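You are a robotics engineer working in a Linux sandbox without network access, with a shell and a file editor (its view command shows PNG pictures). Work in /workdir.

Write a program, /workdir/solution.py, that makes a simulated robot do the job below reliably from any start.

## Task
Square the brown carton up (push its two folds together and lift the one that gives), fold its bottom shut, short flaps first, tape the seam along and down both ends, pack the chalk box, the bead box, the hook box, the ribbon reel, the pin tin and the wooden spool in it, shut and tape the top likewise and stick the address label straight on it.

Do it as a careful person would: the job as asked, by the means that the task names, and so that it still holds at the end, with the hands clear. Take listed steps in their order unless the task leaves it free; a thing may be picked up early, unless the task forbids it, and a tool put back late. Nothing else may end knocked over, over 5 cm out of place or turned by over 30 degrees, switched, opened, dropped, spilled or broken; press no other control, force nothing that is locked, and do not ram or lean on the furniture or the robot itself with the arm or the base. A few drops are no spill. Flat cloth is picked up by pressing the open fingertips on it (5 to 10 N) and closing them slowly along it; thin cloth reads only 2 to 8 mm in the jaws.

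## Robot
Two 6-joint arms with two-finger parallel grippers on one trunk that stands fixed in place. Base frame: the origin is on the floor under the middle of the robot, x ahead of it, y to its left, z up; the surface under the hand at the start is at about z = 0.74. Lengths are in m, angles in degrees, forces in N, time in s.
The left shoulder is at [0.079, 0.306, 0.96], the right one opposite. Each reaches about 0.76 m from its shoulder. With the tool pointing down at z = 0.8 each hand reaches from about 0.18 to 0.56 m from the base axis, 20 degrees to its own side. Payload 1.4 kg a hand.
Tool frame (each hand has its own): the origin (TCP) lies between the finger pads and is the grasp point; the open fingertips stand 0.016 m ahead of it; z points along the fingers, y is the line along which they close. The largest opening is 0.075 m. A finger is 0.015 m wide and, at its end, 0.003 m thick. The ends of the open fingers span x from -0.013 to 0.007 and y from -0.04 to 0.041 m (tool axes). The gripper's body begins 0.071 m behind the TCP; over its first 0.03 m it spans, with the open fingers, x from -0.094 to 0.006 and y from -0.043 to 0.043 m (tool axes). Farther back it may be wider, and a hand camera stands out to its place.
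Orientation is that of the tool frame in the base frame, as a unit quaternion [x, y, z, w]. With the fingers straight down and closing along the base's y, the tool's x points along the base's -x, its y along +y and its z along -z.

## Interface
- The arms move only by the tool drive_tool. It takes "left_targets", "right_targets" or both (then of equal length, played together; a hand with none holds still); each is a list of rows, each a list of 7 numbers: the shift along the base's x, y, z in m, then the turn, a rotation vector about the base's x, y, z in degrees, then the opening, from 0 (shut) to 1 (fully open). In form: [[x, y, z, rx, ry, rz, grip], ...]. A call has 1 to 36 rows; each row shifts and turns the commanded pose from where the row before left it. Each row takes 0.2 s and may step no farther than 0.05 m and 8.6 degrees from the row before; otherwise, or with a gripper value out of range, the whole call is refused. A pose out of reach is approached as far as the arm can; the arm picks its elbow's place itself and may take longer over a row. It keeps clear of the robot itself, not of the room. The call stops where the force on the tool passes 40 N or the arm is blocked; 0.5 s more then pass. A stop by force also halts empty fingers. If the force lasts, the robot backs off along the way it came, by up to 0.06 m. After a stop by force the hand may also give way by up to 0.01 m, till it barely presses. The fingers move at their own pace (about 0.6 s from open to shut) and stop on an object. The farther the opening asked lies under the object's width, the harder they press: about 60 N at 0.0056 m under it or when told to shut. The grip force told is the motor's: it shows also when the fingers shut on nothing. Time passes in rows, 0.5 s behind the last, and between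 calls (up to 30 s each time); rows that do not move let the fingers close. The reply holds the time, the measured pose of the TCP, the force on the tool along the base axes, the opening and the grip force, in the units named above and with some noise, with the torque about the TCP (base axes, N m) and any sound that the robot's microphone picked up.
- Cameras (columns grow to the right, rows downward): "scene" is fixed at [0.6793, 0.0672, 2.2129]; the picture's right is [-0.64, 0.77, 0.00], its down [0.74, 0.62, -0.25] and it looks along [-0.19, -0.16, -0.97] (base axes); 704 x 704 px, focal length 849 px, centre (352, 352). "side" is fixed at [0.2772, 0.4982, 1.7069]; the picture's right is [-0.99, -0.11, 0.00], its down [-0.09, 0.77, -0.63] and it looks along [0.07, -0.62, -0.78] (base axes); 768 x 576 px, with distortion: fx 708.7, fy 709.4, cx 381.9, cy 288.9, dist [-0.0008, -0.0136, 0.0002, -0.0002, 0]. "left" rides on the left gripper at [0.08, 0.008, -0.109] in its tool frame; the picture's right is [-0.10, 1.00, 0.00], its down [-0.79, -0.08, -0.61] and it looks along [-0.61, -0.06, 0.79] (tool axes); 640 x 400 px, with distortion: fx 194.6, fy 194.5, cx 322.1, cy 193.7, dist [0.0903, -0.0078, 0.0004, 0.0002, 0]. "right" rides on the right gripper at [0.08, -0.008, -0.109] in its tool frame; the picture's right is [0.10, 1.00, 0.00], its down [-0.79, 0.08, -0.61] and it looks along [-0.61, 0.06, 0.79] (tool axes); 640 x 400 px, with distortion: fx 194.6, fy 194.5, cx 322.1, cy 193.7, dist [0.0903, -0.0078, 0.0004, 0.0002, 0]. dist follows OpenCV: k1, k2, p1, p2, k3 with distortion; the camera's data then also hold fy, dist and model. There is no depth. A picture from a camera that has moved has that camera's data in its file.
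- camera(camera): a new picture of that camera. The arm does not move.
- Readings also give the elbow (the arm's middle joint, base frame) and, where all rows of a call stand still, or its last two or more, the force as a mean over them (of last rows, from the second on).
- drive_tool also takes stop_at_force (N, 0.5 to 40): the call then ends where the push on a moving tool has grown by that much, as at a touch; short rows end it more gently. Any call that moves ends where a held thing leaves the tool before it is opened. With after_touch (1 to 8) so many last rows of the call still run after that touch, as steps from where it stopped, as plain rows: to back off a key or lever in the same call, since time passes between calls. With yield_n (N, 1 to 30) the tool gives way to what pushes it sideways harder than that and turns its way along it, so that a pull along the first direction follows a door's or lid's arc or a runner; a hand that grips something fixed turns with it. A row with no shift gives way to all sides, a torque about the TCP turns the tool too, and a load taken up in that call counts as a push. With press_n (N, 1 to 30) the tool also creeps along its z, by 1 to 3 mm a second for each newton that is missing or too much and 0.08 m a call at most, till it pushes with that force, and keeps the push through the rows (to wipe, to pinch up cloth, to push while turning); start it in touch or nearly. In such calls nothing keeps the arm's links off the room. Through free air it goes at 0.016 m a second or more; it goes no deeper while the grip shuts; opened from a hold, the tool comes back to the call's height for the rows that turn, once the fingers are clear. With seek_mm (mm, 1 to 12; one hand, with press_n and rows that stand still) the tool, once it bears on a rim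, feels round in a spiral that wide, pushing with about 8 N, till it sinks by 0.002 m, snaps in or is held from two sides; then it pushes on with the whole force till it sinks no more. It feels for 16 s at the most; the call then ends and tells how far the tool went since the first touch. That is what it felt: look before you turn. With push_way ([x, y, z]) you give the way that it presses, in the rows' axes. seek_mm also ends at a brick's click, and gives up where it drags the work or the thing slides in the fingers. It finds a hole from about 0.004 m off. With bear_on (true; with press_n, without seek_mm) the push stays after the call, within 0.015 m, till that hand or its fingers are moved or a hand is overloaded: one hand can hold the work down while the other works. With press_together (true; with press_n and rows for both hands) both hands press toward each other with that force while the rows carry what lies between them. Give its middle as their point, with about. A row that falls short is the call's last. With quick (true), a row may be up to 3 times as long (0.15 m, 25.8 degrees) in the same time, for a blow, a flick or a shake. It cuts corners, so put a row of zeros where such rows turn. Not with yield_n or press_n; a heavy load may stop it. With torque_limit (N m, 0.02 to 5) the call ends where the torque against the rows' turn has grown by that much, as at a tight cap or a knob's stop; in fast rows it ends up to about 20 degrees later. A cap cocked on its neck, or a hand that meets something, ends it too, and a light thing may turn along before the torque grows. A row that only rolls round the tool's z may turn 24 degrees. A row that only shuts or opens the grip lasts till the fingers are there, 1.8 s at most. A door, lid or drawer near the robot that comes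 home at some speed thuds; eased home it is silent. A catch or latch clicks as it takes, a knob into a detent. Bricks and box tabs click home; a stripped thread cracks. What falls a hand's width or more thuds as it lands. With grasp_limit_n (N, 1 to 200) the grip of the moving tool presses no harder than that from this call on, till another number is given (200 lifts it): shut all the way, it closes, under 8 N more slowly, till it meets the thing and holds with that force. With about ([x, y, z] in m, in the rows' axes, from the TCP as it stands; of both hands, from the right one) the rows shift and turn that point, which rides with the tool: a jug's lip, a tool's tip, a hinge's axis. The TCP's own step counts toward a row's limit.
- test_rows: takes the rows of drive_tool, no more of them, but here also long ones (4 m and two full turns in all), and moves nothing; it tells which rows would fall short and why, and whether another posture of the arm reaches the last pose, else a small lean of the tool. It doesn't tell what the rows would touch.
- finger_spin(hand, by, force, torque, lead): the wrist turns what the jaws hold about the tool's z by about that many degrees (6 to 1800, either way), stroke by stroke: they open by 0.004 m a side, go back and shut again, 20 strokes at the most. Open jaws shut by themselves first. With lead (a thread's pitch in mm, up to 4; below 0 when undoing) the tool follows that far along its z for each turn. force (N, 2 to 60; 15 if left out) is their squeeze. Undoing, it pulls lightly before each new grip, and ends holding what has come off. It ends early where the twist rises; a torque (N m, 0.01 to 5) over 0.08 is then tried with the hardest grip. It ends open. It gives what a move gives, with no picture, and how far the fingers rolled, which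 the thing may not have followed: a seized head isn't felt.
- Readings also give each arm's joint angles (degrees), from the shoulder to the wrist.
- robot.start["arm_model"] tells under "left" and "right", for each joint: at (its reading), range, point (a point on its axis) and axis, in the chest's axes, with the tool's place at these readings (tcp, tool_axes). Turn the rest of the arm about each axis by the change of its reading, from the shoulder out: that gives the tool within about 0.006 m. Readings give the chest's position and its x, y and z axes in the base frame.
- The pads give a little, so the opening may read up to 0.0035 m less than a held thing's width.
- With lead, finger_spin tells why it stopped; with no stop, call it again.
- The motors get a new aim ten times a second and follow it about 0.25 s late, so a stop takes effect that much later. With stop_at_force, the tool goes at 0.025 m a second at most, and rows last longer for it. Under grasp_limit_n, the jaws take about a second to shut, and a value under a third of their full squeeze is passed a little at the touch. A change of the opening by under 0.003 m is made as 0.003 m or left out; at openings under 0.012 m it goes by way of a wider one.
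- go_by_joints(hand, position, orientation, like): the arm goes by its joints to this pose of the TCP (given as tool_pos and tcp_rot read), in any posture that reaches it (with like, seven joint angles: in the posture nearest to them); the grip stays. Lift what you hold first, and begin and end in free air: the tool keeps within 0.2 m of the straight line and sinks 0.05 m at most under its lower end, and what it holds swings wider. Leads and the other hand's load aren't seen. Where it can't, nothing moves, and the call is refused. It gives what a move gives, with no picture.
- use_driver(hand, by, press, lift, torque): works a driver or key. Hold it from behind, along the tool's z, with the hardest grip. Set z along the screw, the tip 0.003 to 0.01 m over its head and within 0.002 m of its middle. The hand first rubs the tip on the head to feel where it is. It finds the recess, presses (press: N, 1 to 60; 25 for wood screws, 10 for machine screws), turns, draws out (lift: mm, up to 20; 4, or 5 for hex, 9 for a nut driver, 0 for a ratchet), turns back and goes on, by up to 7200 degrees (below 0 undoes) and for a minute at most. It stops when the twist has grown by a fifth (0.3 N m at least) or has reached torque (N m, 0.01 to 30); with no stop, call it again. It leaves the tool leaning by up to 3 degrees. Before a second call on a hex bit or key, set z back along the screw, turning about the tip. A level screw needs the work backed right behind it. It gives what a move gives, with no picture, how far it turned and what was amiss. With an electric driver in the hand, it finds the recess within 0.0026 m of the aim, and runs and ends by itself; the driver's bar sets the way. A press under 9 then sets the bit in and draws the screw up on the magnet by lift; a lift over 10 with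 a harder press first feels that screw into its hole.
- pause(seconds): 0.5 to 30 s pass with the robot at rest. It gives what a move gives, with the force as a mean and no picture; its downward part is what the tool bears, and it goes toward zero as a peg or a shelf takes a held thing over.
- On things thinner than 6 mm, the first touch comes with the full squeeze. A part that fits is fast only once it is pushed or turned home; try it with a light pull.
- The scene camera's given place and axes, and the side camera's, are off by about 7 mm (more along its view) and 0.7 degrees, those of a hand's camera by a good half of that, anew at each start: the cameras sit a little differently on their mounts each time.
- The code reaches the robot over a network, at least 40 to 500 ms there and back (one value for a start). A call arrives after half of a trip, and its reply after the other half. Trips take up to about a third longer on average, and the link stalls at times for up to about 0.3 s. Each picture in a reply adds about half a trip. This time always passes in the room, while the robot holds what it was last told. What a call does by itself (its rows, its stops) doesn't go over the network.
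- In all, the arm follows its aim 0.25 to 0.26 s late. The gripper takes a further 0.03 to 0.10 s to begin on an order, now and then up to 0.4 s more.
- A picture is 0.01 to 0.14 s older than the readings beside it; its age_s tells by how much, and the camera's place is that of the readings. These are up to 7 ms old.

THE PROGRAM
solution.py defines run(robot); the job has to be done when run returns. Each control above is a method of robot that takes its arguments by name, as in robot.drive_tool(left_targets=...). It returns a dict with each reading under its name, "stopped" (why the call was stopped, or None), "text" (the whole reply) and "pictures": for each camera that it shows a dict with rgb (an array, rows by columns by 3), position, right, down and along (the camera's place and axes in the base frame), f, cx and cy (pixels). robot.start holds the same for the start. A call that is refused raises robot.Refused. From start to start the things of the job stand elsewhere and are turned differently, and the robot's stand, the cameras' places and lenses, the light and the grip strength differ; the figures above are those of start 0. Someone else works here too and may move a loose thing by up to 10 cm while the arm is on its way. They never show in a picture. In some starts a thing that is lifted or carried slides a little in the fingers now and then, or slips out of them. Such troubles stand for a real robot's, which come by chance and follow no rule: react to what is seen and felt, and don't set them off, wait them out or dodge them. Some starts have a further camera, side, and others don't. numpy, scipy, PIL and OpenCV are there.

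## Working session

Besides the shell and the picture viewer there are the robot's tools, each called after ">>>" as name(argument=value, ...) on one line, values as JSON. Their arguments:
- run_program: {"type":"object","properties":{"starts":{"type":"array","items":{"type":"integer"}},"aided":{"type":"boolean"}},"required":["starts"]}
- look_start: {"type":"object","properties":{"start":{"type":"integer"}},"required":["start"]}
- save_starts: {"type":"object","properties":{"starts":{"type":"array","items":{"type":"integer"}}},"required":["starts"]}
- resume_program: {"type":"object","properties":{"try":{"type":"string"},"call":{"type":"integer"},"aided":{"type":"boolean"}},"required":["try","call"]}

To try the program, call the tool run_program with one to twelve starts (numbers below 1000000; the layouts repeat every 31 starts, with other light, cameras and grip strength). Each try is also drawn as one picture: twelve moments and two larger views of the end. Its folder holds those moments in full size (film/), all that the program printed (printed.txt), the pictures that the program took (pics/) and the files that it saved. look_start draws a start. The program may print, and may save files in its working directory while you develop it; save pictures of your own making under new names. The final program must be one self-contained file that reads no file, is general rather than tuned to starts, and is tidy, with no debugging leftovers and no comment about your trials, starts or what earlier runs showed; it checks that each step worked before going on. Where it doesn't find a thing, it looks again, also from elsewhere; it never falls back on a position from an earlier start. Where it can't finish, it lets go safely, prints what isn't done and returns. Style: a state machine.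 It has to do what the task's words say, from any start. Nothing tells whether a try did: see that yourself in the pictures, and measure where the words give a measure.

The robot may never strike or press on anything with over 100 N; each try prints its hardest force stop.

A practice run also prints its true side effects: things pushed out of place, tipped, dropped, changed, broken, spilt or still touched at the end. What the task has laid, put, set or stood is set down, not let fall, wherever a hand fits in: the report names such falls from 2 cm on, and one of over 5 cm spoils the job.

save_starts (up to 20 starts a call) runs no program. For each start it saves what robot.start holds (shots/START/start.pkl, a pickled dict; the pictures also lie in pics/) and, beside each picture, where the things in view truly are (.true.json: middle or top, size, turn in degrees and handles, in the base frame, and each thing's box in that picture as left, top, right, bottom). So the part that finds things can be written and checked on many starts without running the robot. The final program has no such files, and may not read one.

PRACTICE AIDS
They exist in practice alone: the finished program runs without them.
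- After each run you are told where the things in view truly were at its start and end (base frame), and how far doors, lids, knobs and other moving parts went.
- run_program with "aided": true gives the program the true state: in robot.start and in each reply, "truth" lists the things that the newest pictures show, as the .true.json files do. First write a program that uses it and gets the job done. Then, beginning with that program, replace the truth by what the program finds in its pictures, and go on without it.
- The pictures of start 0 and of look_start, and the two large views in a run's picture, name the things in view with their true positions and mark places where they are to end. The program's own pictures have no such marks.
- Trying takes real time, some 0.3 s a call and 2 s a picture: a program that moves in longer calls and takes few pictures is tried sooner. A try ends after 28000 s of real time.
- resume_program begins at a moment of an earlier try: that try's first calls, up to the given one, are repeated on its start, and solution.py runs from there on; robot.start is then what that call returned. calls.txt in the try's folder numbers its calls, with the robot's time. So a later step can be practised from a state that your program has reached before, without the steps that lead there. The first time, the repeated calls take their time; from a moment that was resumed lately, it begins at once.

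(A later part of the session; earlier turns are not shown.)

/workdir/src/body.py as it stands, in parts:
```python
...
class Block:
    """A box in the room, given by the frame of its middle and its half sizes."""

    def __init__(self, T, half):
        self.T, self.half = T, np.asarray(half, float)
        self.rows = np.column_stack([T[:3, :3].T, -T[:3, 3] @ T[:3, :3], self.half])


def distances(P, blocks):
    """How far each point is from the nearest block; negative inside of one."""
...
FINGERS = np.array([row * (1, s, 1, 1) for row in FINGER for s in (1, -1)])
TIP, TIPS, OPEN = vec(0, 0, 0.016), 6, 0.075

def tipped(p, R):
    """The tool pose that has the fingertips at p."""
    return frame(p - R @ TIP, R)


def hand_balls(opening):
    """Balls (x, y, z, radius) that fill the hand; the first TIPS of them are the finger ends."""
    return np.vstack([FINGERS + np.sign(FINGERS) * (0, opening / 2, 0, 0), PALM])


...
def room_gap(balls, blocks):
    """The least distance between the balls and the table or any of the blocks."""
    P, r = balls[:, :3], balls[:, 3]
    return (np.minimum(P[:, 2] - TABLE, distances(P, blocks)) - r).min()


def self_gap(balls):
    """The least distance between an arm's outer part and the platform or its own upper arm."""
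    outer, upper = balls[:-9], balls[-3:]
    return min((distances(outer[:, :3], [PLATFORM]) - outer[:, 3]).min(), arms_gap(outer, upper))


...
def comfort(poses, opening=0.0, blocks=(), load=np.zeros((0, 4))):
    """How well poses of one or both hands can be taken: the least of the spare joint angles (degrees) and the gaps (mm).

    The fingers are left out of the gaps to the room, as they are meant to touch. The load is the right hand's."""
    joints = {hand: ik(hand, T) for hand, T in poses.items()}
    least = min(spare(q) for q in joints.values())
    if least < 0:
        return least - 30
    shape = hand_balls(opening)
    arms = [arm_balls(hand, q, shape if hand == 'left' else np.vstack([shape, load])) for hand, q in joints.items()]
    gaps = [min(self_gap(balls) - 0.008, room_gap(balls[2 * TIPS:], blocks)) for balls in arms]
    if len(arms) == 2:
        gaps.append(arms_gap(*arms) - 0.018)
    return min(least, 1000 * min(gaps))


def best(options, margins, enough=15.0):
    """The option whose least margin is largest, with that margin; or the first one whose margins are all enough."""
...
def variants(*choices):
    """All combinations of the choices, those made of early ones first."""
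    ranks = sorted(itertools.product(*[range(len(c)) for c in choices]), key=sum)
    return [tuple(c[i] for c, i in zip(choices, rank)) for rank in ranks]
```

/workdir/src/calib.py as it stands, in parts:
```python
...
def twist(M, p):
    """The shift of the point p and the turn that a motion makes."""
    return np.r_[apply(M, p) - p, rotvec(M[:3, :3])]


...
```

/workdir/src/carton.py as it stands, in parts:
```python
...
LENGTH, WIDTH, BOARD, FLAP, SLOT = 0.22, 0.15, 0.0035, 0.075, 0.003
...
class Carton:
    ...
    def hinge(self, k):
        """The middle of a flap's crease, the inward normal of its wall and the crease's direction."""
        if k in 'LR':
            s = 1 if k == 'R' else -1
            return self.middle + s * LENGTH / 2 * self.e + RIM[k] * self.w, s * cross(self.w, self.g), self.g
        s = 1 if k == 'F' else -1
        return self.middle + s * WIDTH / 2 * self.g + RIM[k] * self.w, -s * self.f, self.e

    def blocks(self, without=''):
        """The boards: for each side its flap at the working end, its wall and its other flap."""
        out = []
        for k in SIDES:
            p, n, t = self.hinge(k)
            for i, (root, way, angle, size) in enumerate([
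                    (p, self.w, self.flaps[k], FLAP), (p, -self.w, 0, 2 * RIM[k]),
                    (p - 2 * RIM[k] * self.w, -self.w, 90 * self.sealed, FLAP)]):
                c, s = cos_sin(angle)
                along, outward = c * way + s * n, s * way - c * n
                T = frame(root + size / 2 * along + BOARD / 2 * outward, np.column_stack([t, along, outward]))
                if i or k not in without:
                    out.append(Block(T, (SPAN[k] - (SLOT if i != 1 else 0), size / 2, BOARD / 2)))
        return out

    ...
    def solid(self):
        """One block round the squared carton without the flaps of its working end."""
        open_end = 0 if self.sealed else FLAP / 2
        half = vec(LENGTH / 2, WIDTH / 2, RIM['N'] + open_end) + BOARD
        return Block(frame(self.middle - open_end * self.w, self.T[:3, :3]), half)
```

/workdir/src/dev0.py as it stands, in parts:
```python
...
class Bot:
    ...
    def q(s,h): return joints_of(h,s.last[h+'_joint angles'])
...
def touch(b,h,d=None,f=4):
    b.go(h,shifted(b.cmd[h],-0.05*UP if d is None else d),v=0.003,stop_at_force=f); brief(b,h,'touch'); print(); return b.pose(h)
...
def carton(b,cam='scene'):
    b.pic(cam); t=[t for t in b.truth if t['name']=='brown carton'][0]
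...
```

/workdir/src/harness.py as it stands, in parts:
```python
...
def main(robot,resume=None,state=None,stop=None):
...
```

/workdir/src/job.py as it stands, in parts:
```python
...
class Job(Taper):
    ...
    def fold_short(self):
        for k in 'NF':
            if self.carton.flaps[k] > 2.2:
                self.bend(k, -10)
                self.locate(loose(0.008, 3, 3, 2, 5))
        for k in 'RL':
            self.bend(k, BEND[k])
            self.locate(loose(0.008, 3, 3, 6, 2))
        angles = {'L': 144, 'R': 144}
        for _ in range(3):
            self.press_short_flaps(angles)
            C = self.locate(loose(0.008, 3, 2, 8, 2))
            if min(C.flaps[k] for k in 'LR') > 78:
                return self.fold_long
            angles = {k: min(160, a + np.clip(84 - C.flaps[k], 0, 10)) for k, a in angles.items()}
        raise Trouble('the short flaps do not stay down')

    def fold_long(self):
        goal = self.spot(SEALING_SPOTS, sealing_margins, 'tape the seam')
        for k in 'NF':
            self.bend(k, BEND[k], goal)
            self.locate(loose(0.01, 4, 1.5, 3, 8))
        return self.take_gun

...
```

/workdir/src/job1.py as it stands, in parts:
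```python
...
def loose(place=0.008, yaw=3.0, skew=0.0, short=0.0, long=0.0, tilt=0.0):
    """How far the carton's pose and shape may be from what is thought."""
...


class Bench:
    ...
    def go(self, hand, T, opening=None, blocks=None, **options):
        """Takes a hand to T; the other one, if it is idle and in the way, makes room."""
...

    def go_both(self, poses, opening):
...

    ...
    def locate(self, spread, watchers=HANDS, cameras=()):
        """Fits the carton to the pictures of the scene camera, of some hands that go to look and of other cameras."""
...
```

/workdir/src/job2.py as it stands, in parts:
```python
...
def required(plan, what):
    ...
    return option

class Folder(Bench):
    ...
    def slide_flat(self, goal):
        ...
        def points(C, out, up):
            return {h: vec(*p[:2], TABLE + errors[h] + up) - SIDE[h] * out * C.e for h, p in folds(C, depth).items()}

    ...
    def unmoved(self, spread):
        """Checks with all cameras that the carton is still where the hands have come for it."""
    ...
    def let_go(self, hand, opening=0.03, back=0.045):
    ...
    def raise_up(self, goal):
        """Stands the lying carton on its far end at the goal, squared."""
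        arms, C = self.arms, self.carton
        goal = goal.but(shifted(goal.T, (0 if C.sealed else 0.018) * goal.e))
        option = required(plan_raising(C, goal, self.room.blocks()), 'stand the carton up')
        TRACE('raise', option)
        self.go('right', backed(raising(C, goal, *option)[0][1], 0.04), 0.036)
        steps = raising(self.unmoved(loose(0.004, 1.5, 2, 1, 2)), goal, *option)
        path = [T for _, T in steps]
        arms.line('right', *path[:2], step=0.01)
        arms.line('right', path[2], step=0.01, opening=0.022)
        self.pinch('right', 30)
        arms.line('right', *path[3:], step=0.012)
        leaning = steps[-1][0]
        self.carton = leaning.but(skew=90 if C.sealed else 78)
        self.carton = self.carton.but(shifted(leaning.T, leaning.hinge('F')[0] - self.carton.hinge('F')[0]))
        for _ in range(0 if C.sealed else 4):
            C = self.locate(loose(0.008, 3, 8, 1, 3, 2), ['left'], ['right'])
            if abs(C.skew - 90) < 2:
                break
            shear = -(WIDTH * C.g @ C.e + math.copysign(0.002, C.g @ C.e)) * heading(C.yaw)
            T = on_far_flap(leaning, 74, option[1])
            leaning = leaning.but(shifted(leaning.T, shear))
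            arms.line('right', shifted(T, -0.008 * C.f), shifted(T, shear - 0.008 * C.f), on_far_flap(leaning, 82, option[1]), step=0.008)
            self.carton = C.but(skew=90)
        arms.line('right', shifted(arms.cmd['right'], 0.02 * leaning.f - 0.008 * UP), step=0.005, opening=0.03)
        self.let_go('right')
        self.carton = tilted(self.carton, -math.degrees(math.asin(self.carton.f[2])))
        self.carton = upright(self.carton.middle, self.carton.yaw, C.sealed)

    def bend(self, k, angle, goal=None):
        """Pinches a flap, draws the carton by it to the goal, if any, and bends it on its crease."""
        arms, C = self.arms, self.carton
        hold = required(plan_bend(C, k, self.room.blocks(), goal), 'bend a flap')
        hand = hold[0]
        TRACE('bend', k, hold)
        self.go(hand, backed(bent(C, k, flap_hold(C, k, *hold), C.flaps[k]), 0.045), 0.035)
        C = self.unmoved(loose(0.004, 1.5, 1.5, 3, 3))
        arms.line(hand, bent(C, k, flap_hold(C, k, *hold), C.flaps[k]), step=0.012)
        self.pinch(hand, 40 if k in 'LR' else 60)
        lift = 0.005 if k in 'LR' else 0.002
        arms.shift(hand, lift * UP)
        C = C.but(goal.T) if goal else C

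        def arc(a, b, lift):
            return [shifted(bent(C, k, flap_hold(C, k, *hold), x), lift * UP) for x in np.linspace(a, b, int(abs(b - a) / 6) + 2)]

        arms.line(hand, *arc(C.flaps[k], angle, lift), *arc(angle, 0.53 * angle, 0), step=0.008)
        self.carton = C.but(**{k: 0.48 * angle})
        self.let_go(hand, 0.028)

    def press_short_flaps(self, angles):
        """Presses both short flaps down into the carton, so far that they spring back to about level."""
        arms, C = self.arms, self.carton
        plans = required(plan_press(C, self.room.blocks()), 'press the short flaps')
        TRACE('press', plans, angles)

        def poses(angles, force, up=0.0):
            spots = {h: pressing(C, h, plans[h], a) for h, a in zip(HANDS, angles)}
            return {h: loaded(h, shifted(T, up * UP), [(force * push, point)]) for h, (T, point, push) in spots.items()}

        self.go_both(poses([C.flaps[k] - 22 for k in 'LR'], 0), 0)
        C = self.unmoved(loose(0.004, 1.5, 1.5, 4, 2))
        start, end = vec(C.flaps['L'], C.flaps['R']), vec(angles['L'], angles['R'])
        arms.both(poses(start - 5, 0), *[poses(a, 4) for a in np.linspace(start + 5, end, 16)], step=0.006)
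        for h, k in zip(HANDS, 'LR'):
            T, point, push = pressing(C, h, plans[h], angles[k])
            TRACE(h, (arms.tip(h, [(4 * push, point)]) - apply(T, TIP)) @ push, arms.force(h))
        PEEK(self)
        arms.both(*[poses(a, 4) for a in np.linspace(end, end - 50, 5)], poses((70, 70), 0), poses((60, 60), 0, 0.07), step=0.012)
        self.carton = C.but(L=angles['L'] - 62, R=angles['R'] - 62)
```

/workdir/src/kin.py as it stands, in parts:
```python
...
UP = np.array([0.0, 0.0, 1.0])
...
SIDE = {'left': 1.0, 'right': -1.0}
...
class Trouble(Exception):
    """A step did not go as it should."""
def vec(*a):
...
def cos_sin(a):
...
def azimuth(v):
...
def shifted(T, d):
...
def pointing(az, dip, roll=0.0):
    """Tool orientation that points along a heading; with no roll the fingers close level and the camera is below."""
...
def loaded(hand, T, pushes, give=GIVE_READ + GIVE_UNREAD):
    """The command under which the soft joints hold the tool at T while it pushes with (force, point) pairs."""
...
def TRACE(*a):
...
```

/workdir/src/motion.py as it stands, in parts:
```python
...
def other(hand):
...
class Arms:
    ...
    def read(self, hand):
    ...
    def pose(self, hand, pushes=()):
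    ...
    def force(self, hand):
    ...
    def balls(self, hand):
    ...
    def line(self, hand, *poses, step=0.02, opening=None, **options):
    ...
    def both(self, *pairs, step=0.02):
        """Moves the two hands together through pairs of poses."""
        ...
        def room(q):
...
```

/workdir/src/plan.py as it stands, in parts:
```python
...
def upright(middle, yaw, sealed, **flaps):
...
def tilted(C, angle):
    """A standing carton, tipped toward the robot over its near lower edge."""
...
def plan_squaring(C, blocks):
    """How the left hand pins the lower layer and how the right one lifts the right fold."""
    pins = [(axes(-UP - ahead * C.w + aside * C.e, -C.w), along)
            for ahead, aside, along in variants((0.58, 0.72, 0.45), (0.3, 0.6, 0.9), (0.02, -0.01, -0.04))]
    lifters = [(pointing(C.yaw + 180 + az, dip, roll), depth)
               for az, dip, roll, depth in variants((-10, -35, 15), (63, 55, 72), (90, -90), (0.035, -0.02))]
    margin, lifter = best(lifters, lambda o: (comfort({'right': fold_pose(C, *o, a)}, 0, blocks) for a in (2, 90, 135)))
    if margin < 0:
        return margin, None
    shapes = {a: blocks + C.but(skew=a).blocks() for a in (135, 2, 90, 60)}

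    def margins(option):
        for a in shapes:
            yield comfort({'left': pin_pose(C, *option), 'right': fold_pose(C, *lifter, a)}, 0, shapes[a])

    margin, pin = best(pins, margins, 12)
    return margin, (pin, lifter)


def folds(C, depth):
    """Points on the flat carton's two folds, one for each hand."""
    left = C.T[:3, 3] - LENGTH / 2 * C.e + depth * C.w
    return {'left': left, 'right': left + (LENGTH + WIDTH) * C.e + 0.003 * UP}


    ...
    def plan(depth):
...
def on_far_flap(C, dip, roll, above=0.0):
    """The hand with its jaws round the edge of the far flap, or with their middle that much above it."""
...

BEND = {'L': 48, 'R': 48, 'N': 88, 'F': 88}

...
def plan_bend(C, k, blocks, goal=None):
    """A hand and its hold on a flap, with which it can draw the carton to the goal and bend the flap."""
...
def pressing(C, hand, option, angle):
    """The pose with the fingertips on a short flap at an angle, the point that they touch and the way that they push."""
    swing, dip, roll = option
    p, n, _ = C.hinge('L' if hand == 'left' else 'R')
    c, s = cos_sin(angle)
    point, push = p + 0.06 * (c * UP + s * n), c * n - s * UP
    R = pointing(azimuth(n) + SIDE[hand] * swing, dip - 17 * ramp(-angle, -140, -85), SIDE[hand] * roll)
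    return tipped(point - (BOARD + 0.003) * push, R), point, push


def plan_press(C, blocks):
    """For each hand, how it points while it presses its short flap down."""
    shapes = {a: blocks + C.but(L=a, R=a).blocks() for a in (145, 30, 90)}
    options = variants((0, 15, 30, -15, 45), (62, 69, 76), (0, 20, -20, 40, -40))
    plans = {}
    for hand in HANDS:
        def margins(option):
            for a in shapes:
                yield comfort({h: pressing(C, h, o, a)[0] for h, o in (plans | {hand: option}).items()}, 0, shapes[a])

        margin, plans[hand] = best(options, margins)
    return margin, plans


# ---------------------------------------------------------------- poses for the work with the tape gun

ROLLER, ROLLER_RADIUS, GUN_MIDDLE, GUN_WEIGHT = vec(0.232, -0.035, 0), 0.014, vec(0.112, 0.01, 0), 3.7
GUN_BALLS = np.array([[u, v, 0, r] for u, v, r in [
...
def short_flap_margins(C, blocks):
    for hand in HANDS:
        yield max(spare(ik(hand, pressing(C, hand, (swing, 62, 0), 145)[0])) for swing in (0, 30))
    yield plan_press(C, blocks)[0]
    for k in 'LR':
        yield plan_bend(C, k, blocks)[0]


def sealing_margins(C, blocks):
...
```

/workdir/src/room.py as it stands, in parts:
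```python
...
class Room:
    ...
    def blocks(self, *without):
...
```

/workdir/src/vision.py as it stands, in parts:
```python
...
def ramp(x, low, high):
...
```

View /workdir/v/a.png

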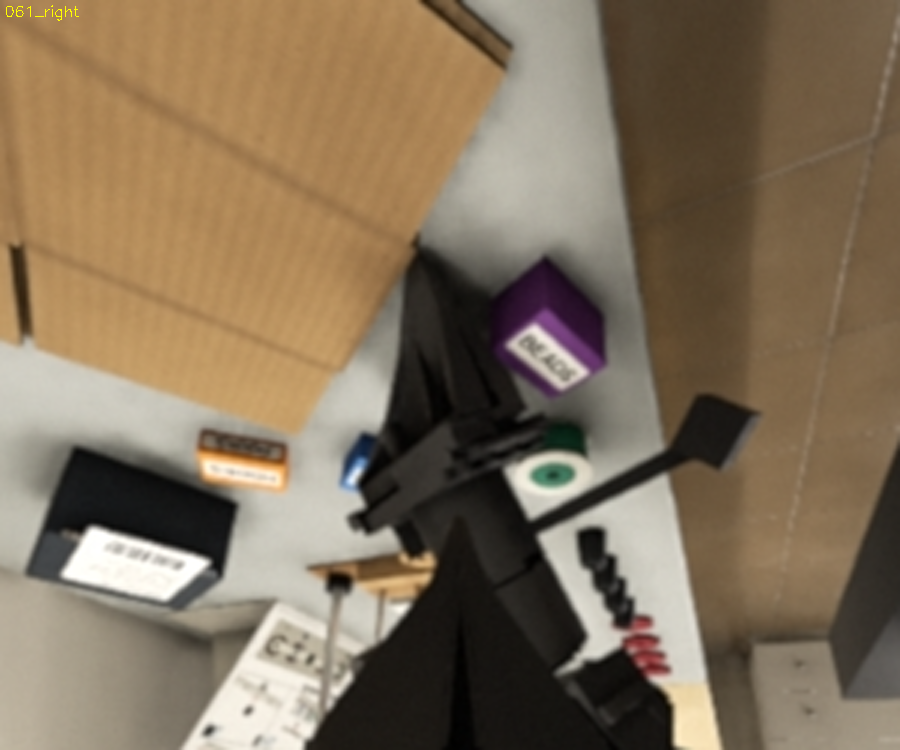

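```bash
cd /workdir; cut -c1-200 runs/026_start16/printed.txt | head -20; python3 - <<'E'
p='src/body.py'; s=open(p).read()
s=s.replace('''    """A box in the room, given by the frame of its middle and its half sizes."""

    def __init__(self, T, half):
        self.T, self.half = T, np.asarray(half, float)
''','''    """A box in the room, given by the frame of its middle and its half sizes. Fingers may touch it if it is work."""

    def __init__(self, T, half, work=False):
        self.T, self.half, self.work = T, np.asarray(half, float), work
''').replace('''    The fingers are left out of the gaps to the room, as they are meant to touch. The load is the right hand's."""''','''    The fingers may touch the table and the work. The load is the right hand's."""''').replace('''    gaps = [min(self_gap(balls) - 0.008, room_gap(balls[2 * TIPS:], blocks)) for balls in arms]
''','''    gaps = [min(self_gap(balls) - 0.008, room_gap(balls[TOUCHING:], blocks)) for balls in arms]
    fingers = np.vstack([balls[:TOUCHING] for balls in arms])
    gaps.append(2 * (distances(fingers[:, :3], [b for b in blocks if not b.work]) - fingers[:, 3]).min())
''').replace("TIP, TIPS, OPEN = vec(0, 0, 0.016), 6, 0.075","TIP, TOUCHING, OPEN = vec(0, 0, 0.016), 12, 0.075").replace("the first TIPS of them are the finger ends","the first TOUCHING of them are the fingers")
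open(p,'w').write(s)
p='src/carton.py'; s=open(p).read()
s=s.replace("size / 2, BOARD / 2)))","size / 2, BOARD / 2), True))").replace("self.T[:3, :3]), half)","self.T[:3, :3]), half, True)")
open(p,'w').write(s)
p='src/plan.py'; s=open(p).read()
s=s.replace('''def folds(C, depth):
    """Points on the flat carton's two folds, one for each hand."""
    left = C.T[:3, 3] - LENGTH / 2 * C.e + depth * C.w
    return {'left': left, 'right': left + (LENGTH + WIDTH) * C.e + 0.003 * UP}
''','''def folds(C, depth, out=0.011):
    """Points beside the flat carton's two folds, one for each hand."""
    left = C.T[:3, 3] - (LENGTH / 2 + out) * C.e + depth * C.w
    return {'left': left, 'right': left + (LENGTH + WIDTH + 2 * out) * C.e}
''').replace("dip - 17 * ramp(-angle, -140, -85)","dip - 27 * ramp(-angle, -155, -85)").replace("for a in (145, 30, 90)}","for a in (157, 30, 90)}").replace("(62, 69, 76), (0, 20, -20, 40, -40))","(73, 80), (0, 20, -20, 40, -40, 90, -90))").replace("(swing, 62, 0), 145)","(swing, 73, 0), 157)").replace("(0.58, 0.72, 0.45)","(0.72, 0.58, 0.45)")
open(p,'w').write(s)
p='src/job2.py'; s=open(p).read()
s=s.replace("- SIDE[h] * out * C.e for h, p in folds(C, depth).items()}","for h, p in folds(C, depth, out).items()}")
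open(p,'w').write(s)
E
cd v; python3 p3.py
```

```text
 l [ 0.3035 -0.1472  0.753 ] [ 0.58 -0.18 -0.79] [-10.2, 2.8, 22.4] 
120 [('', None, 0), ('right wall', 118.5, None)]
back at 63 [('', None, 0), ('right wall', 66.9, None)]
130 [('', None, 0), ('right wall', 128.7, None)]
back at 72 [('', None, 0), ('right wall', 75.4, None)]
140 [('', None, 0), ('right wall', 135.0, None)]
back at 72 [('', None, 0), ('right wall', 84.8, None)]
 r [ 0.4036 -0.2969  0.9286] [ 0.04  0.44 -0.9 ] [-1.8, 1.2, 0.5] 
free [('', None, 0), ('right wall', 84.8, None)]
 0  14 (0.44 -0.36 -107) raise 9 (30, -90, 0.02)   6 (0.32 -0.25 -86) N14  14 (0.48 -0.20 -48) gun 16 [ 0.26 -0.62] 30 1 0s
 1  10 (0.51 -0.30 -98) raise -120 (30, -90, 0.02)   0 (0.52 -0.03 -86) N14  11 (0.52 -0.20 -48) gun 14 [ 0.45 -0.63] 30 1 0s
 2  10 (0.51 -0.18 -93) raise -120 (30, -90, 0.02)  10 (0.48 -0.09 -78) N14  13 (0.48 -0.20 -48) gun 11 [ 0.46 -0.53] 38 2 0s
 3  13 (0.46 -0.16 -91) raise -29 (30, 90, 0.02)  10 (0.44 -0.09 -86) N14  16 (0.48 -0.20 -48) gun 10 [ 0.33 -0.47] 30 3 0s
 4  12 (0.48 -0.27 -86) raise 12 (37, -90, 0.02)  10 (0.38 -0.19 -86) N14  16 (0.48 -0.20 -48) gun 11 [ 0.36 -0.6 ] 30 1 0s
 5  15 (0.45 -0.28 -91) raise 9 (37, -90, 0.02)   8 (0.40 -0.19 -86) N14  16 (0.48 -0.20 -48) gun 13 [ 0.36 -0.57] 30 1 0s
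 6  11 (0.51 -0.19 -90) raise -34 (30, 90, 0.02)  10 (0.44 -0.05 -70) N14  16 (0.48 -0.20 -48) gun 6 [ 0.39 -0.49] 30 3 0s
 7  13 (0.41 -0.21 -110) raise -31 (30, -90, 0.02)  10 (0.44 -0.09 -86) N14  16 (0.48 -0.20 -48) gun 16 [ 0.33 -0.51] 30 3 0s
 8  10 (0.50 -0.28 -94) raise 2 (37, 90, 0.02)   6 (0.46 -0.15 -78) N15  17 (0.50 -0.20 -48) gun 12 [ 0.42 -0.58] 30 1 0s
 9  15 (0.52 -0.25 -88) raise -6 (30, -90, 0.02)   4 (0.44 -0.11 -86) N15  17 (0.50 -0.20 -48) gun 11 [ 0.44 -0.58] 30 1 0s
10  15 (0.42 -0.30 -116) raise 14 (30, -90, 0.02)  10 (0.36 -0.15 -86) N14  16 (0.48 -0.20 -48) gun 20 [ 0.37 -0.6 ] 30 1 0s
11  14 (0.46 -0.11 -114) raise -79 (44, 90, 0.02)  10 (0.44 -0.05 -70) N14  16 (0.48 -0.20 -48) gun 6 [ 0.53 -0.47] 46 4 0s
12  14 (0.45 -0.25 -89) raise 13 (37, -90, 0.02)  10 (0.38 -0.19 -86) N14  16 (0.48 -0.20 -48) gun 22 [ 0.31 -0.53] 30 1 0s
13  11 (0.43 -0.13 -93) raise -48 (30, 90, 0.02)  10 (0.44 -0.05 -70) N14  13 (0.46 -0.22 -48) gun 8 [ 0.32 -0.5 ] 30 7 0s
14  14 (0.50 -0.15 -82) raise -34 (30, 90, 0.02)  10 (0.44 -0.05 -70) N14  16 (0.48 -0.20 -48) gun 12 [ 0.36 -0.54] 30 3 0s
15  13 (0.38 -0.35 -114) raise -4 (44, -90, 0.06)   7 (0.34 -0.11 -70) N0  11 (0.44 -0.24 -54) gun 18 [ 0.24 -0.63] 30 1 0s
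16  14 (0.46 -0.22 -86) raise 6 (44, 90, 0.02)  10 (0.44 -0.09 -86) N14  16 (0.48 -0.20 -48) gun 13 [ 0.37 -0.53] 30 4 0s
17  10 (0.49 -0.30 -97) raise 9 (37, 90, 0.02)   9 (0.44 -0.15 -86) N14  16 (0.48 -0.20 -48) gun 14 [ 0.38 -0.56] 30 1 0s
18  14 (0.52 -0.19 -86) raise -34 (30, 90, 0.02)  10 (0.46 -0.07 -78) N14  16 (0.48 -0.20 -48) gun 11 [ 0.36 -0.5 ] 30 2 0s
19  10 (0.45 -0.24 -94) raise 14 (30, -90, 0.02)  10 (0.36 -0.15 -86) N14  16 (0.48 -0.20 -48) gun 18 [ 0.34 -0.54] 30 3 0s
20   7 (0.46 -0.32 -83) raise 7 (37, 90, 0.06)  10 (0.38 -0.13 -86) N20  15 (0.46 -0.28 -48) gun 27 [ 0.28 -0.62] 30 1 0s
21  11 (0.47 -0.28 -112) raise -42 (30, 90, 0.02)   9 (0.48 -0.11 -86) N14  16 (0.48 -0.20 -48) gun 15 [ 0.42 -0.62] 30 1 0s
22  12 (0.43 -0.27 -94) raise 8 (44, 90, 0.02)  10 (0.44 -0.13 -86) N14  16 (0.48 -0.20 -48) gun 19 [ 0.37 -0.58] 30 3 0s
23  14 (0.47 -0.29 -86) raise 8 (37, -90, 0.02)  10 (0.38 -0.19 -86) N14  16 (0.48 -0.20 -48) gun 23 [ 0.28 -0.55] 30 2 0s
24  11 (0.50 -0.16 -110) raise 1 (30, -90, 0.02)  10 (0.40 -0.05 -86) N14  16 (0.48 -0.20 -48) gun 12 [ 0.36 -0.51] 30 1 0s
25  10 (0.50 -0.12 -86) raise -34 (30, 90, 0.02)  10 (0.44 -0.05 -70) N14  16 (0.48 -0.20 -48) gun -5 [ 0.53 -0.44] 46 4 0s
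26  14 (0.50 -0.19 -71) raise 8 (37, 90, 0.02)  10 (0.44 -0.13 -86) N14  16 (0.48 -0.20 -48) gun 10 [ 0.38 -0.52] 30 1 0s
27   6 (0.45 -0.38 -102) raise 9 (37, -90, 0.02)   6 (0.32 -0.23 -78) N8  17 (0.46 -0.28 -48) gun 26 [ 0.28 -0.63] 30 2 0s
28  11 (0.49 -0.28 -86) raise 13 (37, -90, 0.02)  10 (0.38 -0.19 -86) N14  16 (0.48 -0.20 -48) gun 22 [ 0.33 -0.56] 30 1 0s
29  15 (0.46 -0.30 -95) raise -120 (30, -90, 0.02)   9 (0.50 -0.09 -78) N15  17 (0.48 -0.22 -48) gun 22 [ 0.35 -0.59] 30 1 0s
30  15 (0.46 -0.14 -75) raise -34 (30, 90, 0.02)  10 (0.44 -0.05 -70) N14  13 (0.48 -0.20 -48) gun 4 [ 0.34 -0.47] 30 9 0s
```

```bash
cd /workdir
python3 - <<'E'
p='src/plan.py'; s=open(p).read()
s=s.replace("dip - 27 * ramp(-angle, -155, -85)","dip - 10 * ramp(-angle, -PRESS, -85)").replace("for a in (157, 30, 90)}","for a in (PRESS, 30, 90)}").replace("(73, 80), (0, 20, -20, 40, -40, 90, -90))","(55, 62, 70), (0, 20, -20, 40, -40))").replace("(swing, 73, 0), 157)","(swing, 55, 0), PRESS)")
s=s.replace("BEND = {'L': 48, 'R': 48, 'N': 88, 'F': 88}","BEND, PRESS, SQUEEZE = {'L': 48, 'R': 48, 'N': 88, 'F': 88}, 128, 156")
s=s.replace('''

# ---------------------------------------------------------------- poses for the work with the tape gun''','''

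def astride(C, k, option, opening, depth):
    """The hand with one jaw on the outside of an end wall and its fingertips at a depth under the crease."""
    _, dip, along, roll = option
    p, n, t = C.hinge(k)
    return tipped(p + (opening / 2 - BOARD) * n + along * t - depth * UP, pointing(azimuth(t), dip, roll))


def plan_squeeze(C, k, blocks):
    around = blocks + C.but(L=90, R=90).blocks(without=k)

    def margins(option):
        for opening, depth in ((0.06, -0.05), (0.056, DEPTH), (0.024, DEPTH)):
            yield comfort({option[0]: astride(C, k, option, opening, depth)}, opening, around)

    return best(variants(HANDS[::-1], (84, 78, 90, 96), (-0.03, -0.045, -0.015), [0]), margins, 6)


# ---------------------------------------------------------------- poses for the work with the tape gun''').replace("SQUEEZE = {","SQUEEZE, DEPTH = {").replace("128, 156","128, 156, 0.034")
s=s.replace('''    for k in 'LR':
        yield plan_bend(C, k, blocks)[0]
''','''    for k in 'LR':
        yield plan_squeeze(C, k, blocks)[0] + 5
        yield plan_bend(C, k, blocks)[0]
''')
open(p,'w').write(s)
p='src/job2.py'; s=open(p).read()
a=s.index("        arms.line('right', shifted(arms.cmd['right'], 0.02 * leaning.f"); b=s.index("    def bend(")
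s=s[:a]+'''        arms.line('right', on_far_flap(tilted(leaning, -6), 84, option[1]), step=0.005)
        self.let_go('right')
        self.carton = upright(self.carton.middle + 0.015 * leaning.f, self.carton.yaw, C.sealed)

'''+s[b:]
s=s.replace('''        arms.line(hand, *arc(C.flaps[k], angle, lift), *arc(angle, 0.53 * angle, 0), step=0.008)
''','''        trial = min(angle, C.flaps[k] + 24)
        arms.line(hand, *arc(C.flaps[k], trial, lift), step=0.008)
        TRACE('trial', twist(arms.pose(hand) @ inv(arms.cmd[hand]), arms.cmd[hand][:3, 3]), arms.force(hand))
        if arms.pose(hand)[2, 3] - arms.cmd[hand][2, 3] > 0.016:
            arms.line(hand, *arc(trial, C.flaps[k], 0), step=0.008)
            self.carton = C
            raise Trouble('a flap jams')
        arms.line(hand, *arc(trial, angle, lift), step=0.008)
        PEEK(self)
        arms.line(hand, *arc(angle, 0.53 * angle, 0), step=0.008)
''')
a=s.index("    def press_short_flaps(")
s=s[:a]+'''    def press_short_flaps(self):
        """Presses both short flaps down into the carton, each against the other."""
        arms, C = self.arms, self.carton
        plans = required(plan_press(C, self.room.blocks()), 'press the short flaps')
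        TRACE('press', plans)

        def poses(angles, force, up=0.0):
            spots = {h: pressing(C, h, plans[h], a) for h, a in zip(HANDS, angles)}
            return {h: loaded(h, shifted(T, up * UP), [(force * push, point)]) for h, (T, point, push) in spots.items()}

        self.go_both(poses([C.flaps[k] - 22 for k in 'LR'], 0), 0)
        C = self.unmoved(loose(0.004, 1.5, 1.5, 4, 2))
        start = vec(C.flaps['L'], C.flaps['R'])
        arms.both(poses(start - 5, 0), *[poses(a, 3.5) for a in np.linspace(start + 5, (PRESS, PRESS), 14)], step=0.007)
        arms.both(*[poses((a, a), 3.5) for a in (112, 96, 80)], poses((65, 65), 0), poses((55, 55), 0, 0.06), step=0.012)
        self.carton = C.but(L=69, R=69)

    def squeeze(self, k, angle):
        """Overbends a short flap that is nearly down by squeezing it toward its wall."""
        arms = self.arms
        option = required(plan_squeeze(self.carton, k, self.room.blocks()), 'crease a short flap')
        hand, (c, s) = option[0], cos_sin(angle - 90)
        TRACE('squeeze', k, option)
        self.go(hand, astride(self.carton, k, option, 0.05, -0.05), 0.06)
        C = self.unmoved(loose(0.004, 1.5, 1.5, 4, 2))
        arms.line(hand, astride(C, k, option, 0.05, DEPTH), step=0.008, grasp_limit_n=20)
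        for opening in (0.046, 0.034, BOARD + (BOARD + DEPTH * c) / s):
            arms.line(hand, astride(C, k, option, opening, DEPTH), opening=opening)
        PEEK(self, hand)
        arms.line(hand, astride(C, k, option, 0.048, 0.02), step=0.012, opening=0.06)
        arms.line(hand, astride(C, k, option, 0.048, -0.05), step=0.01)
        self.carton = C.but(**{k: angle - 65})
'''
open(p,'w').write(s)
p='src/job.py'; s=open(p).read()
a=s.index("        angles = {'L': 144"); b=s.index("    def fold_long")
s=s[:a]+'''        self.press_short_flaps()
        self.locate(loose(0.008, 3, 3, 8, 2))
        return self.crease_short

    def crease_short(self):
        for k in 'RL':
            for angle in (SQUEEZE, SQUEEZE + 5, SQUEEZE + 10):
                if self.carton.flaps[k] < 88:
                    self.squeeze(k, angle)
                    self.locate(loose(0.008, 3, 2, 6, 2))
        if min(self.carton.flaps[k] for k in 'LR') < 85:
            raise Trouble('the short flaps do not stay down')
        return self.fold_long

'''+s[b:]
open(p,'w').write(s)
E
cat > tools/sol.sh <<'E'
#!/bin/bash
# sol.sh [resume] [state] [stop state]
q(){ if [ -z "$1" -o "$1" = - ]; then echo None; else echo "'$1'"; fi; }
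cat > /workdir/solution.py <<X
import sys; sys.path.insert(0,'/workdir/src')
def run(robot):
    import harness; harness.main(robot,$(q $1),$(q $2),lambda job,name: name==$(q $3))
X
E
chmod +x tools/sol.sh; tools/sol.sh; cd v; python3 p3.py | cut -c1-110
```

```text
 0  14 (0.44 -0.36 -107) raise 9 (30, -90, 0.02)  11 (0.44 -0.23 -78) N14  14 (0.48 -0.20 -48) gun 16 [ 0.26 -
 1  10 (0.51 -0.30 -98) raise 1 (30, -90, 0.02)  10 (0.48 -0.21 -78) N17  11 (0.52 -0.20 -48) gun 14 [ 0.45 -0
 2  10 (0.51 -0.18 -93) raise 5 (30, -90, 0.02)  11 (0.46 -0.21 -78) N14  13 (0.48 -0.20 -48) gun 11 [ 0.46 -0
 3  13 (0.46 -0.16 -91) raise 10 (30, -90, 0.02)  11 (0.42 -0.17 -78) N14  16 (0.48 -0.20 -48) gun 10 [ 0.33 -
 4  12 (0.48 -0.27 -86) raise 10 (37, -90, 0.02)  11 (0.42 -0.17 -78) N14  16 (0.48 -0.20 -48) gun 11 [ 0.36 -
 5  15 (0.45 -0.28 -91) raise 9 (37, -90, 0.02)  11 (0.42 -0.19 -78) N14  16 (0.48 -0.20 -48) gun 13 [ 0.36 -0
 6  11 (0.51 -0.19 -90) raise 8 (30, -90, 0.02)  11 (0.44 -0.19 -78) N14  16 (0.48 -0.20 -48) gun 6 [ 0.39 -0.
 7  13 (0.41 -0.21 -110) raise 10 (30, -90, 0.02)  11 (0.42 -0.17 -78) N14  16 (0.48 -0.20 -48) gun 16 [ 0.33 
 8  10 (0.50 -0.28 -94) raise 5 (30, -90, 0.02)  11 (0.46 -0.21 -78) N15  17 (0.50 -0.20 -48) gun 12 [ 0.42 -0
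 9  15 (0.52 -0.25 -88) raise 5 (30, -90, 0.02)  11 (0.46 -0.21 -78) N15  17 (0.50 -0.20 -48) gun 11 [ 0.44 -0
10  15 (0.42 -0.30 -116) raise 12 (30, -90, 0.02)  11 (0.40 -0.17 -78) N14  16 (0.48 -0.20 -48) gun 20 [ 0.37 
11  14 (0.46 -0.11 -114) raise 10 (30, -90, 0.02)  11 (0.42 -0.17 -78) N14  16 (0.48 -0.20 -48) gun 6 [ 0.53 -
12  14 (0.45 -0.25 -89) raise 11 (37, -90, 0.02)  11 (0.42 -0.19 -78) N14  16 (0.48 -0.20 -48) gun 22 [ 0.31 -
13  11 (0.43 -0.13 -93) raise 10 (30, -90, 0.02)  11 (0.42 -0.17 -78) N14  13 (0.46 -0.22 -48) gun 8 [ 0.32 -0
14  14 (0.50 -0.15 -82) raise 10 (30, -90, 0.02)  11 (0.42 -0.17 -78) N14  16 (0.48 -0.20 -48) gun 12 [ 0.36 -
15  13 (0.38 -0.35 -114) raise -4 (44, -90, 0.02)  11 (0.40 -0.25 -78) N14  11 (0.44 -0.24 -54) gun 18 [ 0.24 
16  14 (0.46 -0.22 -86) raise 10 (30, -90, 0.02)  11 (0.42 -0.17 -78) N14  16 (0.48 -0.20 -48) gun 13 [ 0.37 -
17  10 (0.49 -0.30 -97) raise 5 (30, -90, 0.02)  11 (0.46 -0.21 -78) N14  16 (0.48 -0.20 -48) gun 14 [ 0.38 -0
18  14 (0.52 -0.19 -86) raise 10 (30, -90, 0.02)  11 (0.42 -0.17 -78) N14  16 (0.48 -0.20 -48) gun 11 [ 0.36 -
19  10 (0.45 -0.24 -94) raise 10 (30, -90, 0.02)  11 (0.42 -0.17 -78) N14  16 (0.48 -0.20 -48) gun 18 [ 0.34 -
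20   7 (0.46 -0.32 -83) raise 8 (37, 90, 0.06)  11 (0.38 -0.13 -78) N20  15 (0.46 -0.28 -48) gun 27 [ 0.28 -0.
21  11 (0.47 -0.28 -112) raise 11 (30, -90, 0.02)  11 (0.42 -0.21 -78) N14  16 (0.48 -0.20 -48) gun 15 [ 0.42 
22  12 (0.43 -0.27 -94) raise 8 (30, -90, 0.02)  11 (0.42 -0.17 -78) N14  16 (0.48 -0.20 -48) gun 19 [ 0.37 -0
23  14 (0.47 -0.29 -86) raise 8 (37, -90, 0.02)  11 (0.42 -0.17 -78) N14  16 (0.48 -0.20 -48) gun 23 [ 0.28 -0
24  11 (0.50 -0.16 -110) raise 10 (30, -90, 0.02)  11 (0.42 -0.17 -78) N14  16 (0.48 -0.20 -48) gun 12 [ 0.36 
25  10 (0.50 -0.12 -86) raise 8 (30, -90, 0.02)  11 (0.44 -0.19 -78) N14  16 (0.48 -0.20 -48) gun -5 [ 0.53 -0
26  14 (0.50 -0.19 -71) raise 8 (37, -90, 0.02)  11 (0.44 -0.19 -78) N14  16 (0.48 -0.20 -48) gun 10 [ 0.38 -0
27   6 (0.45 -0.38 -102) raise 9 (37, -90, 0.02)  11 (0.36 -0.23 -78) N20  17 (0.46 -0.28 -48) gun 26 [ 0.28 -
28  11 (0.49 -0.28 -86) raise 11 (37, -90, 0.02)  11 (0.42 -0.19 -78) N14  16 (0.48 -0.20 -48) gun 22 [ 0.33 -
29  15 (0.46 -0.30 -95) raise 11 (37, -90, 0.02)  11 (0.42 -0.21 -78) N15  17 (0.48 -0.22 -48) gun 22 [ 0.35 -
30  15 (0.46 -0.14 -75) raise 10 (30, -90, 0.02)  11 (0.42 -0.17 -78) N14  13 (0.48 -0.20 -48) gun 4 [ 0.34 -0
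```

>>> run_program(starts=[16,4], aided=true)

```text
start 16: the program ran to its end; ended at 256 s after 143 calls; force stops 0; side effects: np carton right is still touched; np carton right bottom is still touched; picture: runs/076_start16/film.png
truly, at the start (base frame, m): brown carton middle [0.431, -0.122, 0.742], turned -86.0 degrees; chalk box middle [0.266, 0.022, 0.752], turned -166.0 degrees; brown carton inside top [0.387, -0.125, 0.818], turned -86.0 degrees; bead box middle [0.279, 0.111, 0.757], turned 15.0 degrees; hook box middle [0.496, 0.079, 0.75], turned 34.0 degrees; ribbon reel middle [0.31, 0.235, 0.754], turned 18.0 degrees; pin tin middle [0.382, 0.17, 0.753], turned -86.0 degrees; wooden spool middle [0.418, 0.228, 0.76], turned -174.0 degrees; address label middle [0.594, 0.14, 0.815], turned -86.0 degrees; brown carton left bottom flap middle [0.344, -0.093, 0.748], turned to 0.0 degrees (shut 90.0, open 0.0); brown carton front bottom flap middle [0.343, -0.128, 0.742], turned to 0.0 degrees (shut 90.0, open 0.0); spool rod middle [0.377, 0.305, 0.794], turned -86.0 degrees; brown carton left wall middle [0.429, -0.087, 0.748], turned to 2.0 degrees (shut 90.0, open 0.0); brown carton back bottom flap middle [0.353, -0.278, 0.751], turned to 0.0 degrees (shut 90.0, open 0.0); cone holder middle [0.284, 0.294, 0.757], turned -86.0 degrees; spool rod middle [0.418, 0.308, 0.794], turned -86.0 degrees
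truly, at the end (base frame, m): brown carton middle [0.343, -0.208, 0.866], turned -70.0 degrees; chalk box middle [0.266, 0.022, 0.752], turned -166.0 degrees; brown carton inside top [0.416, -0.182, 0.911], turned -70.0 degrees; bead box middle [0.279, 0.111, 0.757], turned 15.0 degrees; hook box middle [0.496, 0.079, 0.75], turned 34.0 degrees; ribbon reel middle [0.31, 0.235, 0.754], turned 18.0 degrees; pin tin middle [0.382, 0.17, 0.753], turned -86.0 degrees; wooden spool middle [0.418, 0.228, 0.76], turned -174.0 degrees; address label middle [0.594, 0.14, 0.815], turned -86.0 degrees; brown carton right bottom flap middle [0.447, -0.266, 0.885], turned to 136.8 degrees (shut 90.0, open 0.0); brown carton right wall middle [0.455, -0.291, 0.866], turned to 86.7 degrees (shut 90.0, open 0.0); brown carton front bottom flap middle [0.342, -0.208, 0.955], turned to -1.5 degrees (shut 90.0, open 0.0); brown carton right top flap middle [0.454, -0.292, 0.782], turned to -0.0 degrees (shut 90.0, open 0.0); brown carton back wall middle [0.491, -0.164, 0.866], turned to 93.3 degrees (shut 90.0, open 0.0); brown carton front top flap middle [0.344, -0.208, 0.778], turned to 0.8 degrees (shut 90.0, open 0.0); brown carton left bottom flap middle [0.389, -0.114, 0.928], turned to 67.3 degrees (shut 90.0, open 0.0)
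truly, parts that move: brown carton left bottom flap turns from 90 (shut) to 0 (open) degrees: 0 at the start, -0.4 to 129.8 on the way, 67.3 at the end; brown carton front bottom flap turns from 90 (shut) to 0 (open) degrees: 0 at the start, -3 to 0 on the way, -1.5 at the end; brown carton left wall turns from 90 (shut) to 0 (open) degrees: 2 at the start, 2 to 89 on the way, 87.2 at the end; brown carton back bottom flap turns from 90 (shut) to 0 (open) degrees: 0 at the start, -1.7 to 5.3 on the way, -1.5 at the end; brown carton back wall turns from 90 (shut) to 0 (open) degrees: 178 at the start, 91 to 178 on the way, 93.3 at the end; brown carton left top flap turns from 90 (shut) to 0 (open) degrees: 0 at the start, 0 to 0 on the way, 0 at the end; brown carton front top flap turns from 90 (shut) to 0 (open) degrees: 0 at the start, 0 to 0.8 on the way, 0.8 at the end; brown carton back top flap turns from 90 (shut) to 0 (open) degrees: 0 at the start, 0 to 0 on the way, 0 at the end
p0.94 n638 | [1 1 0] y-86.0 t0 sk2
    rise 0.0035
  fit@47 slr (0.439 -0.195 -87) sk2  sup0.90 n556 | [-1  2  0] y-87.0 t0 sk2
  fit@52 slr (0.438 -0.178 -87) sk39  sup0.78 n585 | [0 2 0] y-87.0 t0 sk40
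  fit@61 slr (0.436 -0.144 -87) sk72 L1 sup0.80 n642 | [0 2 0] y-87.0 t0 sk72
== stand call 61 t132 cpu12
    goal [ 0.42  -0.17   0.866] -78.0
    raise (30, -90, 0.02)
  fit@65 slr (0.436 -0.145 -87) sk72  sup0.77 n724 | [0 0 0] y-87.0 t0 sk72
  fit@73 slr (0.408 -0.215 -78) sk72 N1 F1 sup0.69 n670 | [ 0 -2 -2] y-78.0 t84 sk72 bB2
  fit@78 slr (0.404 -0.191 -78) sk89 F2 sup0.73 n654 | [ 1 -1 -1] y-78.0 t83 sk89 bB2
  fit@85 slr (0.418 -0.186 -77) sk88 L1 N2 sup0.90 n693 | [0 0 0] y-77.0 t90 sk87 bB1
== fold_short call 85 t168 cpu15
    bend R ('right', -15, -0.025, 1)
  fit@89 slr (0.418 -0.187 -76) sk88 L1 N1 sup0.85 n777 | [0 0 0] y-77.0 t90 sk87 bB1
    trial [0.0005 0.0011 0.0008 0.5436 0.2508 0.278 ] [-0.8 -0.2  1.7]
  peek@95 [ 5  2 -3] y-73.0 t90 sk85 bB-2 rB45 
  fit@102 slr (0.412 -0.189 -73) sk85 L2 R24 N2 F-1 sup0.88 n731 | [ 0 -1  0] y-73.0 t90 sk84 bB-2 rB21
    bend L ('right', 15, 0, -1)
  fit@107 slr (0.412 -0.190 -73) sk84 R22 F-2 sup0.86 n539 | [0 0 0] y-73.0 t90 sk84 bB-2 rB21
    trial [ 0.0008 -0.0019 -0.0004 -0.678   0.0975 -0.1937] [1.7 0.9 2.2]
  peek@113 [-1  2 -3] y-73.0 t90 sk84 bB-2 fB-3 lB45 rB21 
  fit@121 slr (0.415 -0.191 -71) sk83 L22 R23 F-2 sup0.89 n647 | [0 0 0] y-71.0 t90 sk82 bB-2 fB-2 lB21 rB21
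    press {'left': (0, 55, 0), 'right': (30, 62, 0)}
  fit@126 slr (0.415 -0.189 -71) sk83 L23 R23 F-2 sup0.92 n512 | [0 1 0] y-71.0 t90 sk82 bB-2 fB-2 lB21 rB21
  fit@133 slr (0.418 -0.187 -71) sk87 L68 R70 F-1 sup0.85 n653 | [0 1 0] y-71.0 t90 sk87 bB-2 fB-2 lB68 rB68
== crease_short call 133 t242 cpu18
    squeeze R ('right', 90, -0.045, 0)
  fit@137 slr (0.418 -0.188 -70) sk87 L68 R70 F-2 sup0.78 n655 | [1 0 0] y-71.0 t90 sk87 bB-2 fB-2 lB68 rB68
    ~~~~~~~~~^^^^^^^^^^^^^^^^^^^^^^^^^^^^^^^^^^^^^^^^^^^^^^^^^^^^^^^^^^^^^^
  File "/workdir/src/motion.py", line 117, in line
    self.run({hand: path[1:]}, None if opening is None else {hand: opening}, **options)
    ~~~~~~~~^^^^^^^^^^^^^^^^^^^^^^^^^^^^^^^^^^^^^^^^^^^^^^^^^^^^^^^^^^^^^^^^^^^^^^^^^^^
  File "/workdir/src/motion.py", line 111, in run
    raise Trouble(stop)
kin.Trouble: stopped in row 1 (right hand): the held thing left the tool; the commanded pose is now the measured one

END call 143 t254 cpu19 mem219 [0.343, -0.208, 0.866] y-70.0 t90 sk87 bB-2 fB-2 lB67 rB137

start 4: the program ran to its end; ended at 104 s after 51 calls; force stops 0; side effects: none; picture: runs/076_start4/film.png
truly, at the start (base frame, m): brown carton middle [0.462, -0.152, 0.742], turned -56.0 degrees; chalk box middle [0.463, 0.058, 0.752], turned 127.0 degrees; brown carton inside top [0.426, -0.177, 0.818], turned -56.0 degrees; bead box middle [0.315, -0.027, 0.757], turned 112.0 degrees; hook box middle [0.557, 0.014, 0.75], turned -39.0 degrees; ribbon reel middle [0.345, 0.083, 0.754], turned -54.0 degrees; pin tin middle [0.42, 0.159, 0.753], turned 84.0 degrees; wooden spool middle [0.48, 0.148, 0.76], turned 174.0 degrees; address label middle [0.665, 0.027, 0.815], turned -64.0 degrees; cone holder middle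 [0.354, 0.41, 0.757], turned -91.0 degrees; cone holder middle [0.353, 0.35, 0.757], turned -91.0 degrees; brown carton left bottom flap middle [0.372, -0.17, 0.748], turned to 0.0 degrees (shut 90.0, open 0.0); felt pad middle [0.356, 0.486, 0.744], turned -91.0 degrees; brown carton front bottom flap middle [0.389, -0.202, 0.742], turned to 0.0 degrees (shut 90.0, open 0.0); cone holder middle [0.351, 0.29, 0.757], turned -91.0 degrees; felt pad middle [0.358, 0.569, 0.744], turned -91.0 degrees
truly, at the end (base frame, m): brown carton middle [0.462, -0.137, 0.742], turned -60.0 degrees; chalk box middle [0.463, 0.058, 0.752], turned 127.0 degrees; brown carton inside top [0.423, -0.16, 0.818], turned -60.0 degrees; bead box middle [0.315, -0.027, 0.757], turned 112.0 degrees; hook box middle [0.557, 0.014, 0.75], turned -39.0 degrees; ribbon reel middle [0.345, 0.083, 0.754], turned -54.0 degrees; pin tin middle [0.42, 0.159, 0.753], turned 84.0 degrees; wooden spool middle [0.48, 0.148, 0.76], turned 174.0 degrees; address label middle [0.665, 0.027, 0.815], turned -64.0 degrees; brown carton left top flap middle [0.517, -0.064, 0.748], turned to 0.0 degrees (shut 90.0, open 0.0); brown carton left wall middle [0.444, -0.107, 0.748], turned to 2.0 degrees (shut 90.0, open 0.0); brown carton front top flap middle [0.538, -0.092, 0.742], turned to 0.0 degrees (shut 90.0, open 0.0); brown carton back bottom flap middle [0.461, -0.311, 0.751], turned to 0.0 degrees (shut 90.0, open 0.0); brown carton right bottom flap middle [0.482, -0.34, 0.744], turned to -0.0 degrees (shut 90.0, open 0.0); brown carton left bottom flap middle [0.371, -0.15, 0.748], turned to 0.0 degrees (shut 90.0, open 0.0); spool rod middle [0.443, 0.233, 0.794], turned -91.0 degrees
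truly, parts that move: brown carton left bottom flap turns from 90 (shut) to 0 (open) degrees: 0 at the start, 0 to 0 on the way, 0 at the end; brown carton front bottom flap turns from 90 (shut) to 0 (open) degrees: 0 at the start, 0 to 0 on the way, 0 at the end; brown carton left wall turns from 90 (shut) to 0 (open) degrees: 2 at the start, 2 to 2 on the way, 2 at the end; brown carton left top flap turns from 90 (shut) to 0 (open) degrees: 0 at the start, 0 to 0 on the way, 0 at the end; brown carton front top flap turns from 90 (shut) to 0 (open) degrees: 0 at the start, 0 to 0 on the way, 0 at the end; brown carton back wall turns from 90 (shut) to 0 (open) degrees: 178 at the start, 178 to 178 on the way, 178 at the end; brown carton back bottom flap turns from 90 (shut) to 0 (open) degrees: 0 at the start, 0 to 0 on the way, 0 at the end; brown carton back top flap turns from 90 (shut) to 0 (open) degrees: 0 at the start, 0 to 0 on the way, 0 at the end
== survey call 1 t1 cpu0
  fit@4 s (0.512 -0.222 -56) sk2  sup0.99 n279 | [ 8 -8  0] y-56.0 t0
  fit@27 s (0.512 -0.222 -56) sk2  sup0.98 n272 | [ 8 -8  0] y-56.0 t0
  cal [ 2  6  4  4  0 19  3  4  1  3] [-0.008  0.011  0.     0.     0.     0.065]
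  see@27 tape gun scene 0.58 None None
  see@28 tape gun scene 0.69 None None
  see@30 tape gun right 0.86 [-7 14] -4
== make_room call 30 t68 cpu11
  fit@31 s (0.504 -0.212 -56) sk2  sup0.99 n274 | [0 2 0] y-56.0 t0
  fit@36 slr (0.504 -0.212 -56) sk2  sup0.92 n572 | [0 2 0] y-56.0 t0 sk2
  fit@48 slr (0.499 -0.201 -60) sk2  sup0.94 n622 | [-1  1  0] y-60.0 t0 sk2
== square call 48 t103 cpu13
    ~~~~~~~~~~~~^^
  File "/workdir/src/job2.py", line 71, in open_up
    pin, lifter = required(plan_squaring(self.carton, self.room.blocks()), 'square the carton')
                  ~~~~~~~~^^^^^^^^^^^^^^^^^^^^^^^^^^^^^^^^^^^^^^^^^^^^^^^^^^^^^^^^^^^^^^^^^^^^^
  File "/workdir/src/job2.py", line 9, in required
    raise Trouble('there is no room to ' + what)
kin.Trouble: there is no room to square the carton

END call 51 t103 cpu13 mem226 [0.462, -0.137, 0.742] y-60.0 t0 sk2
```

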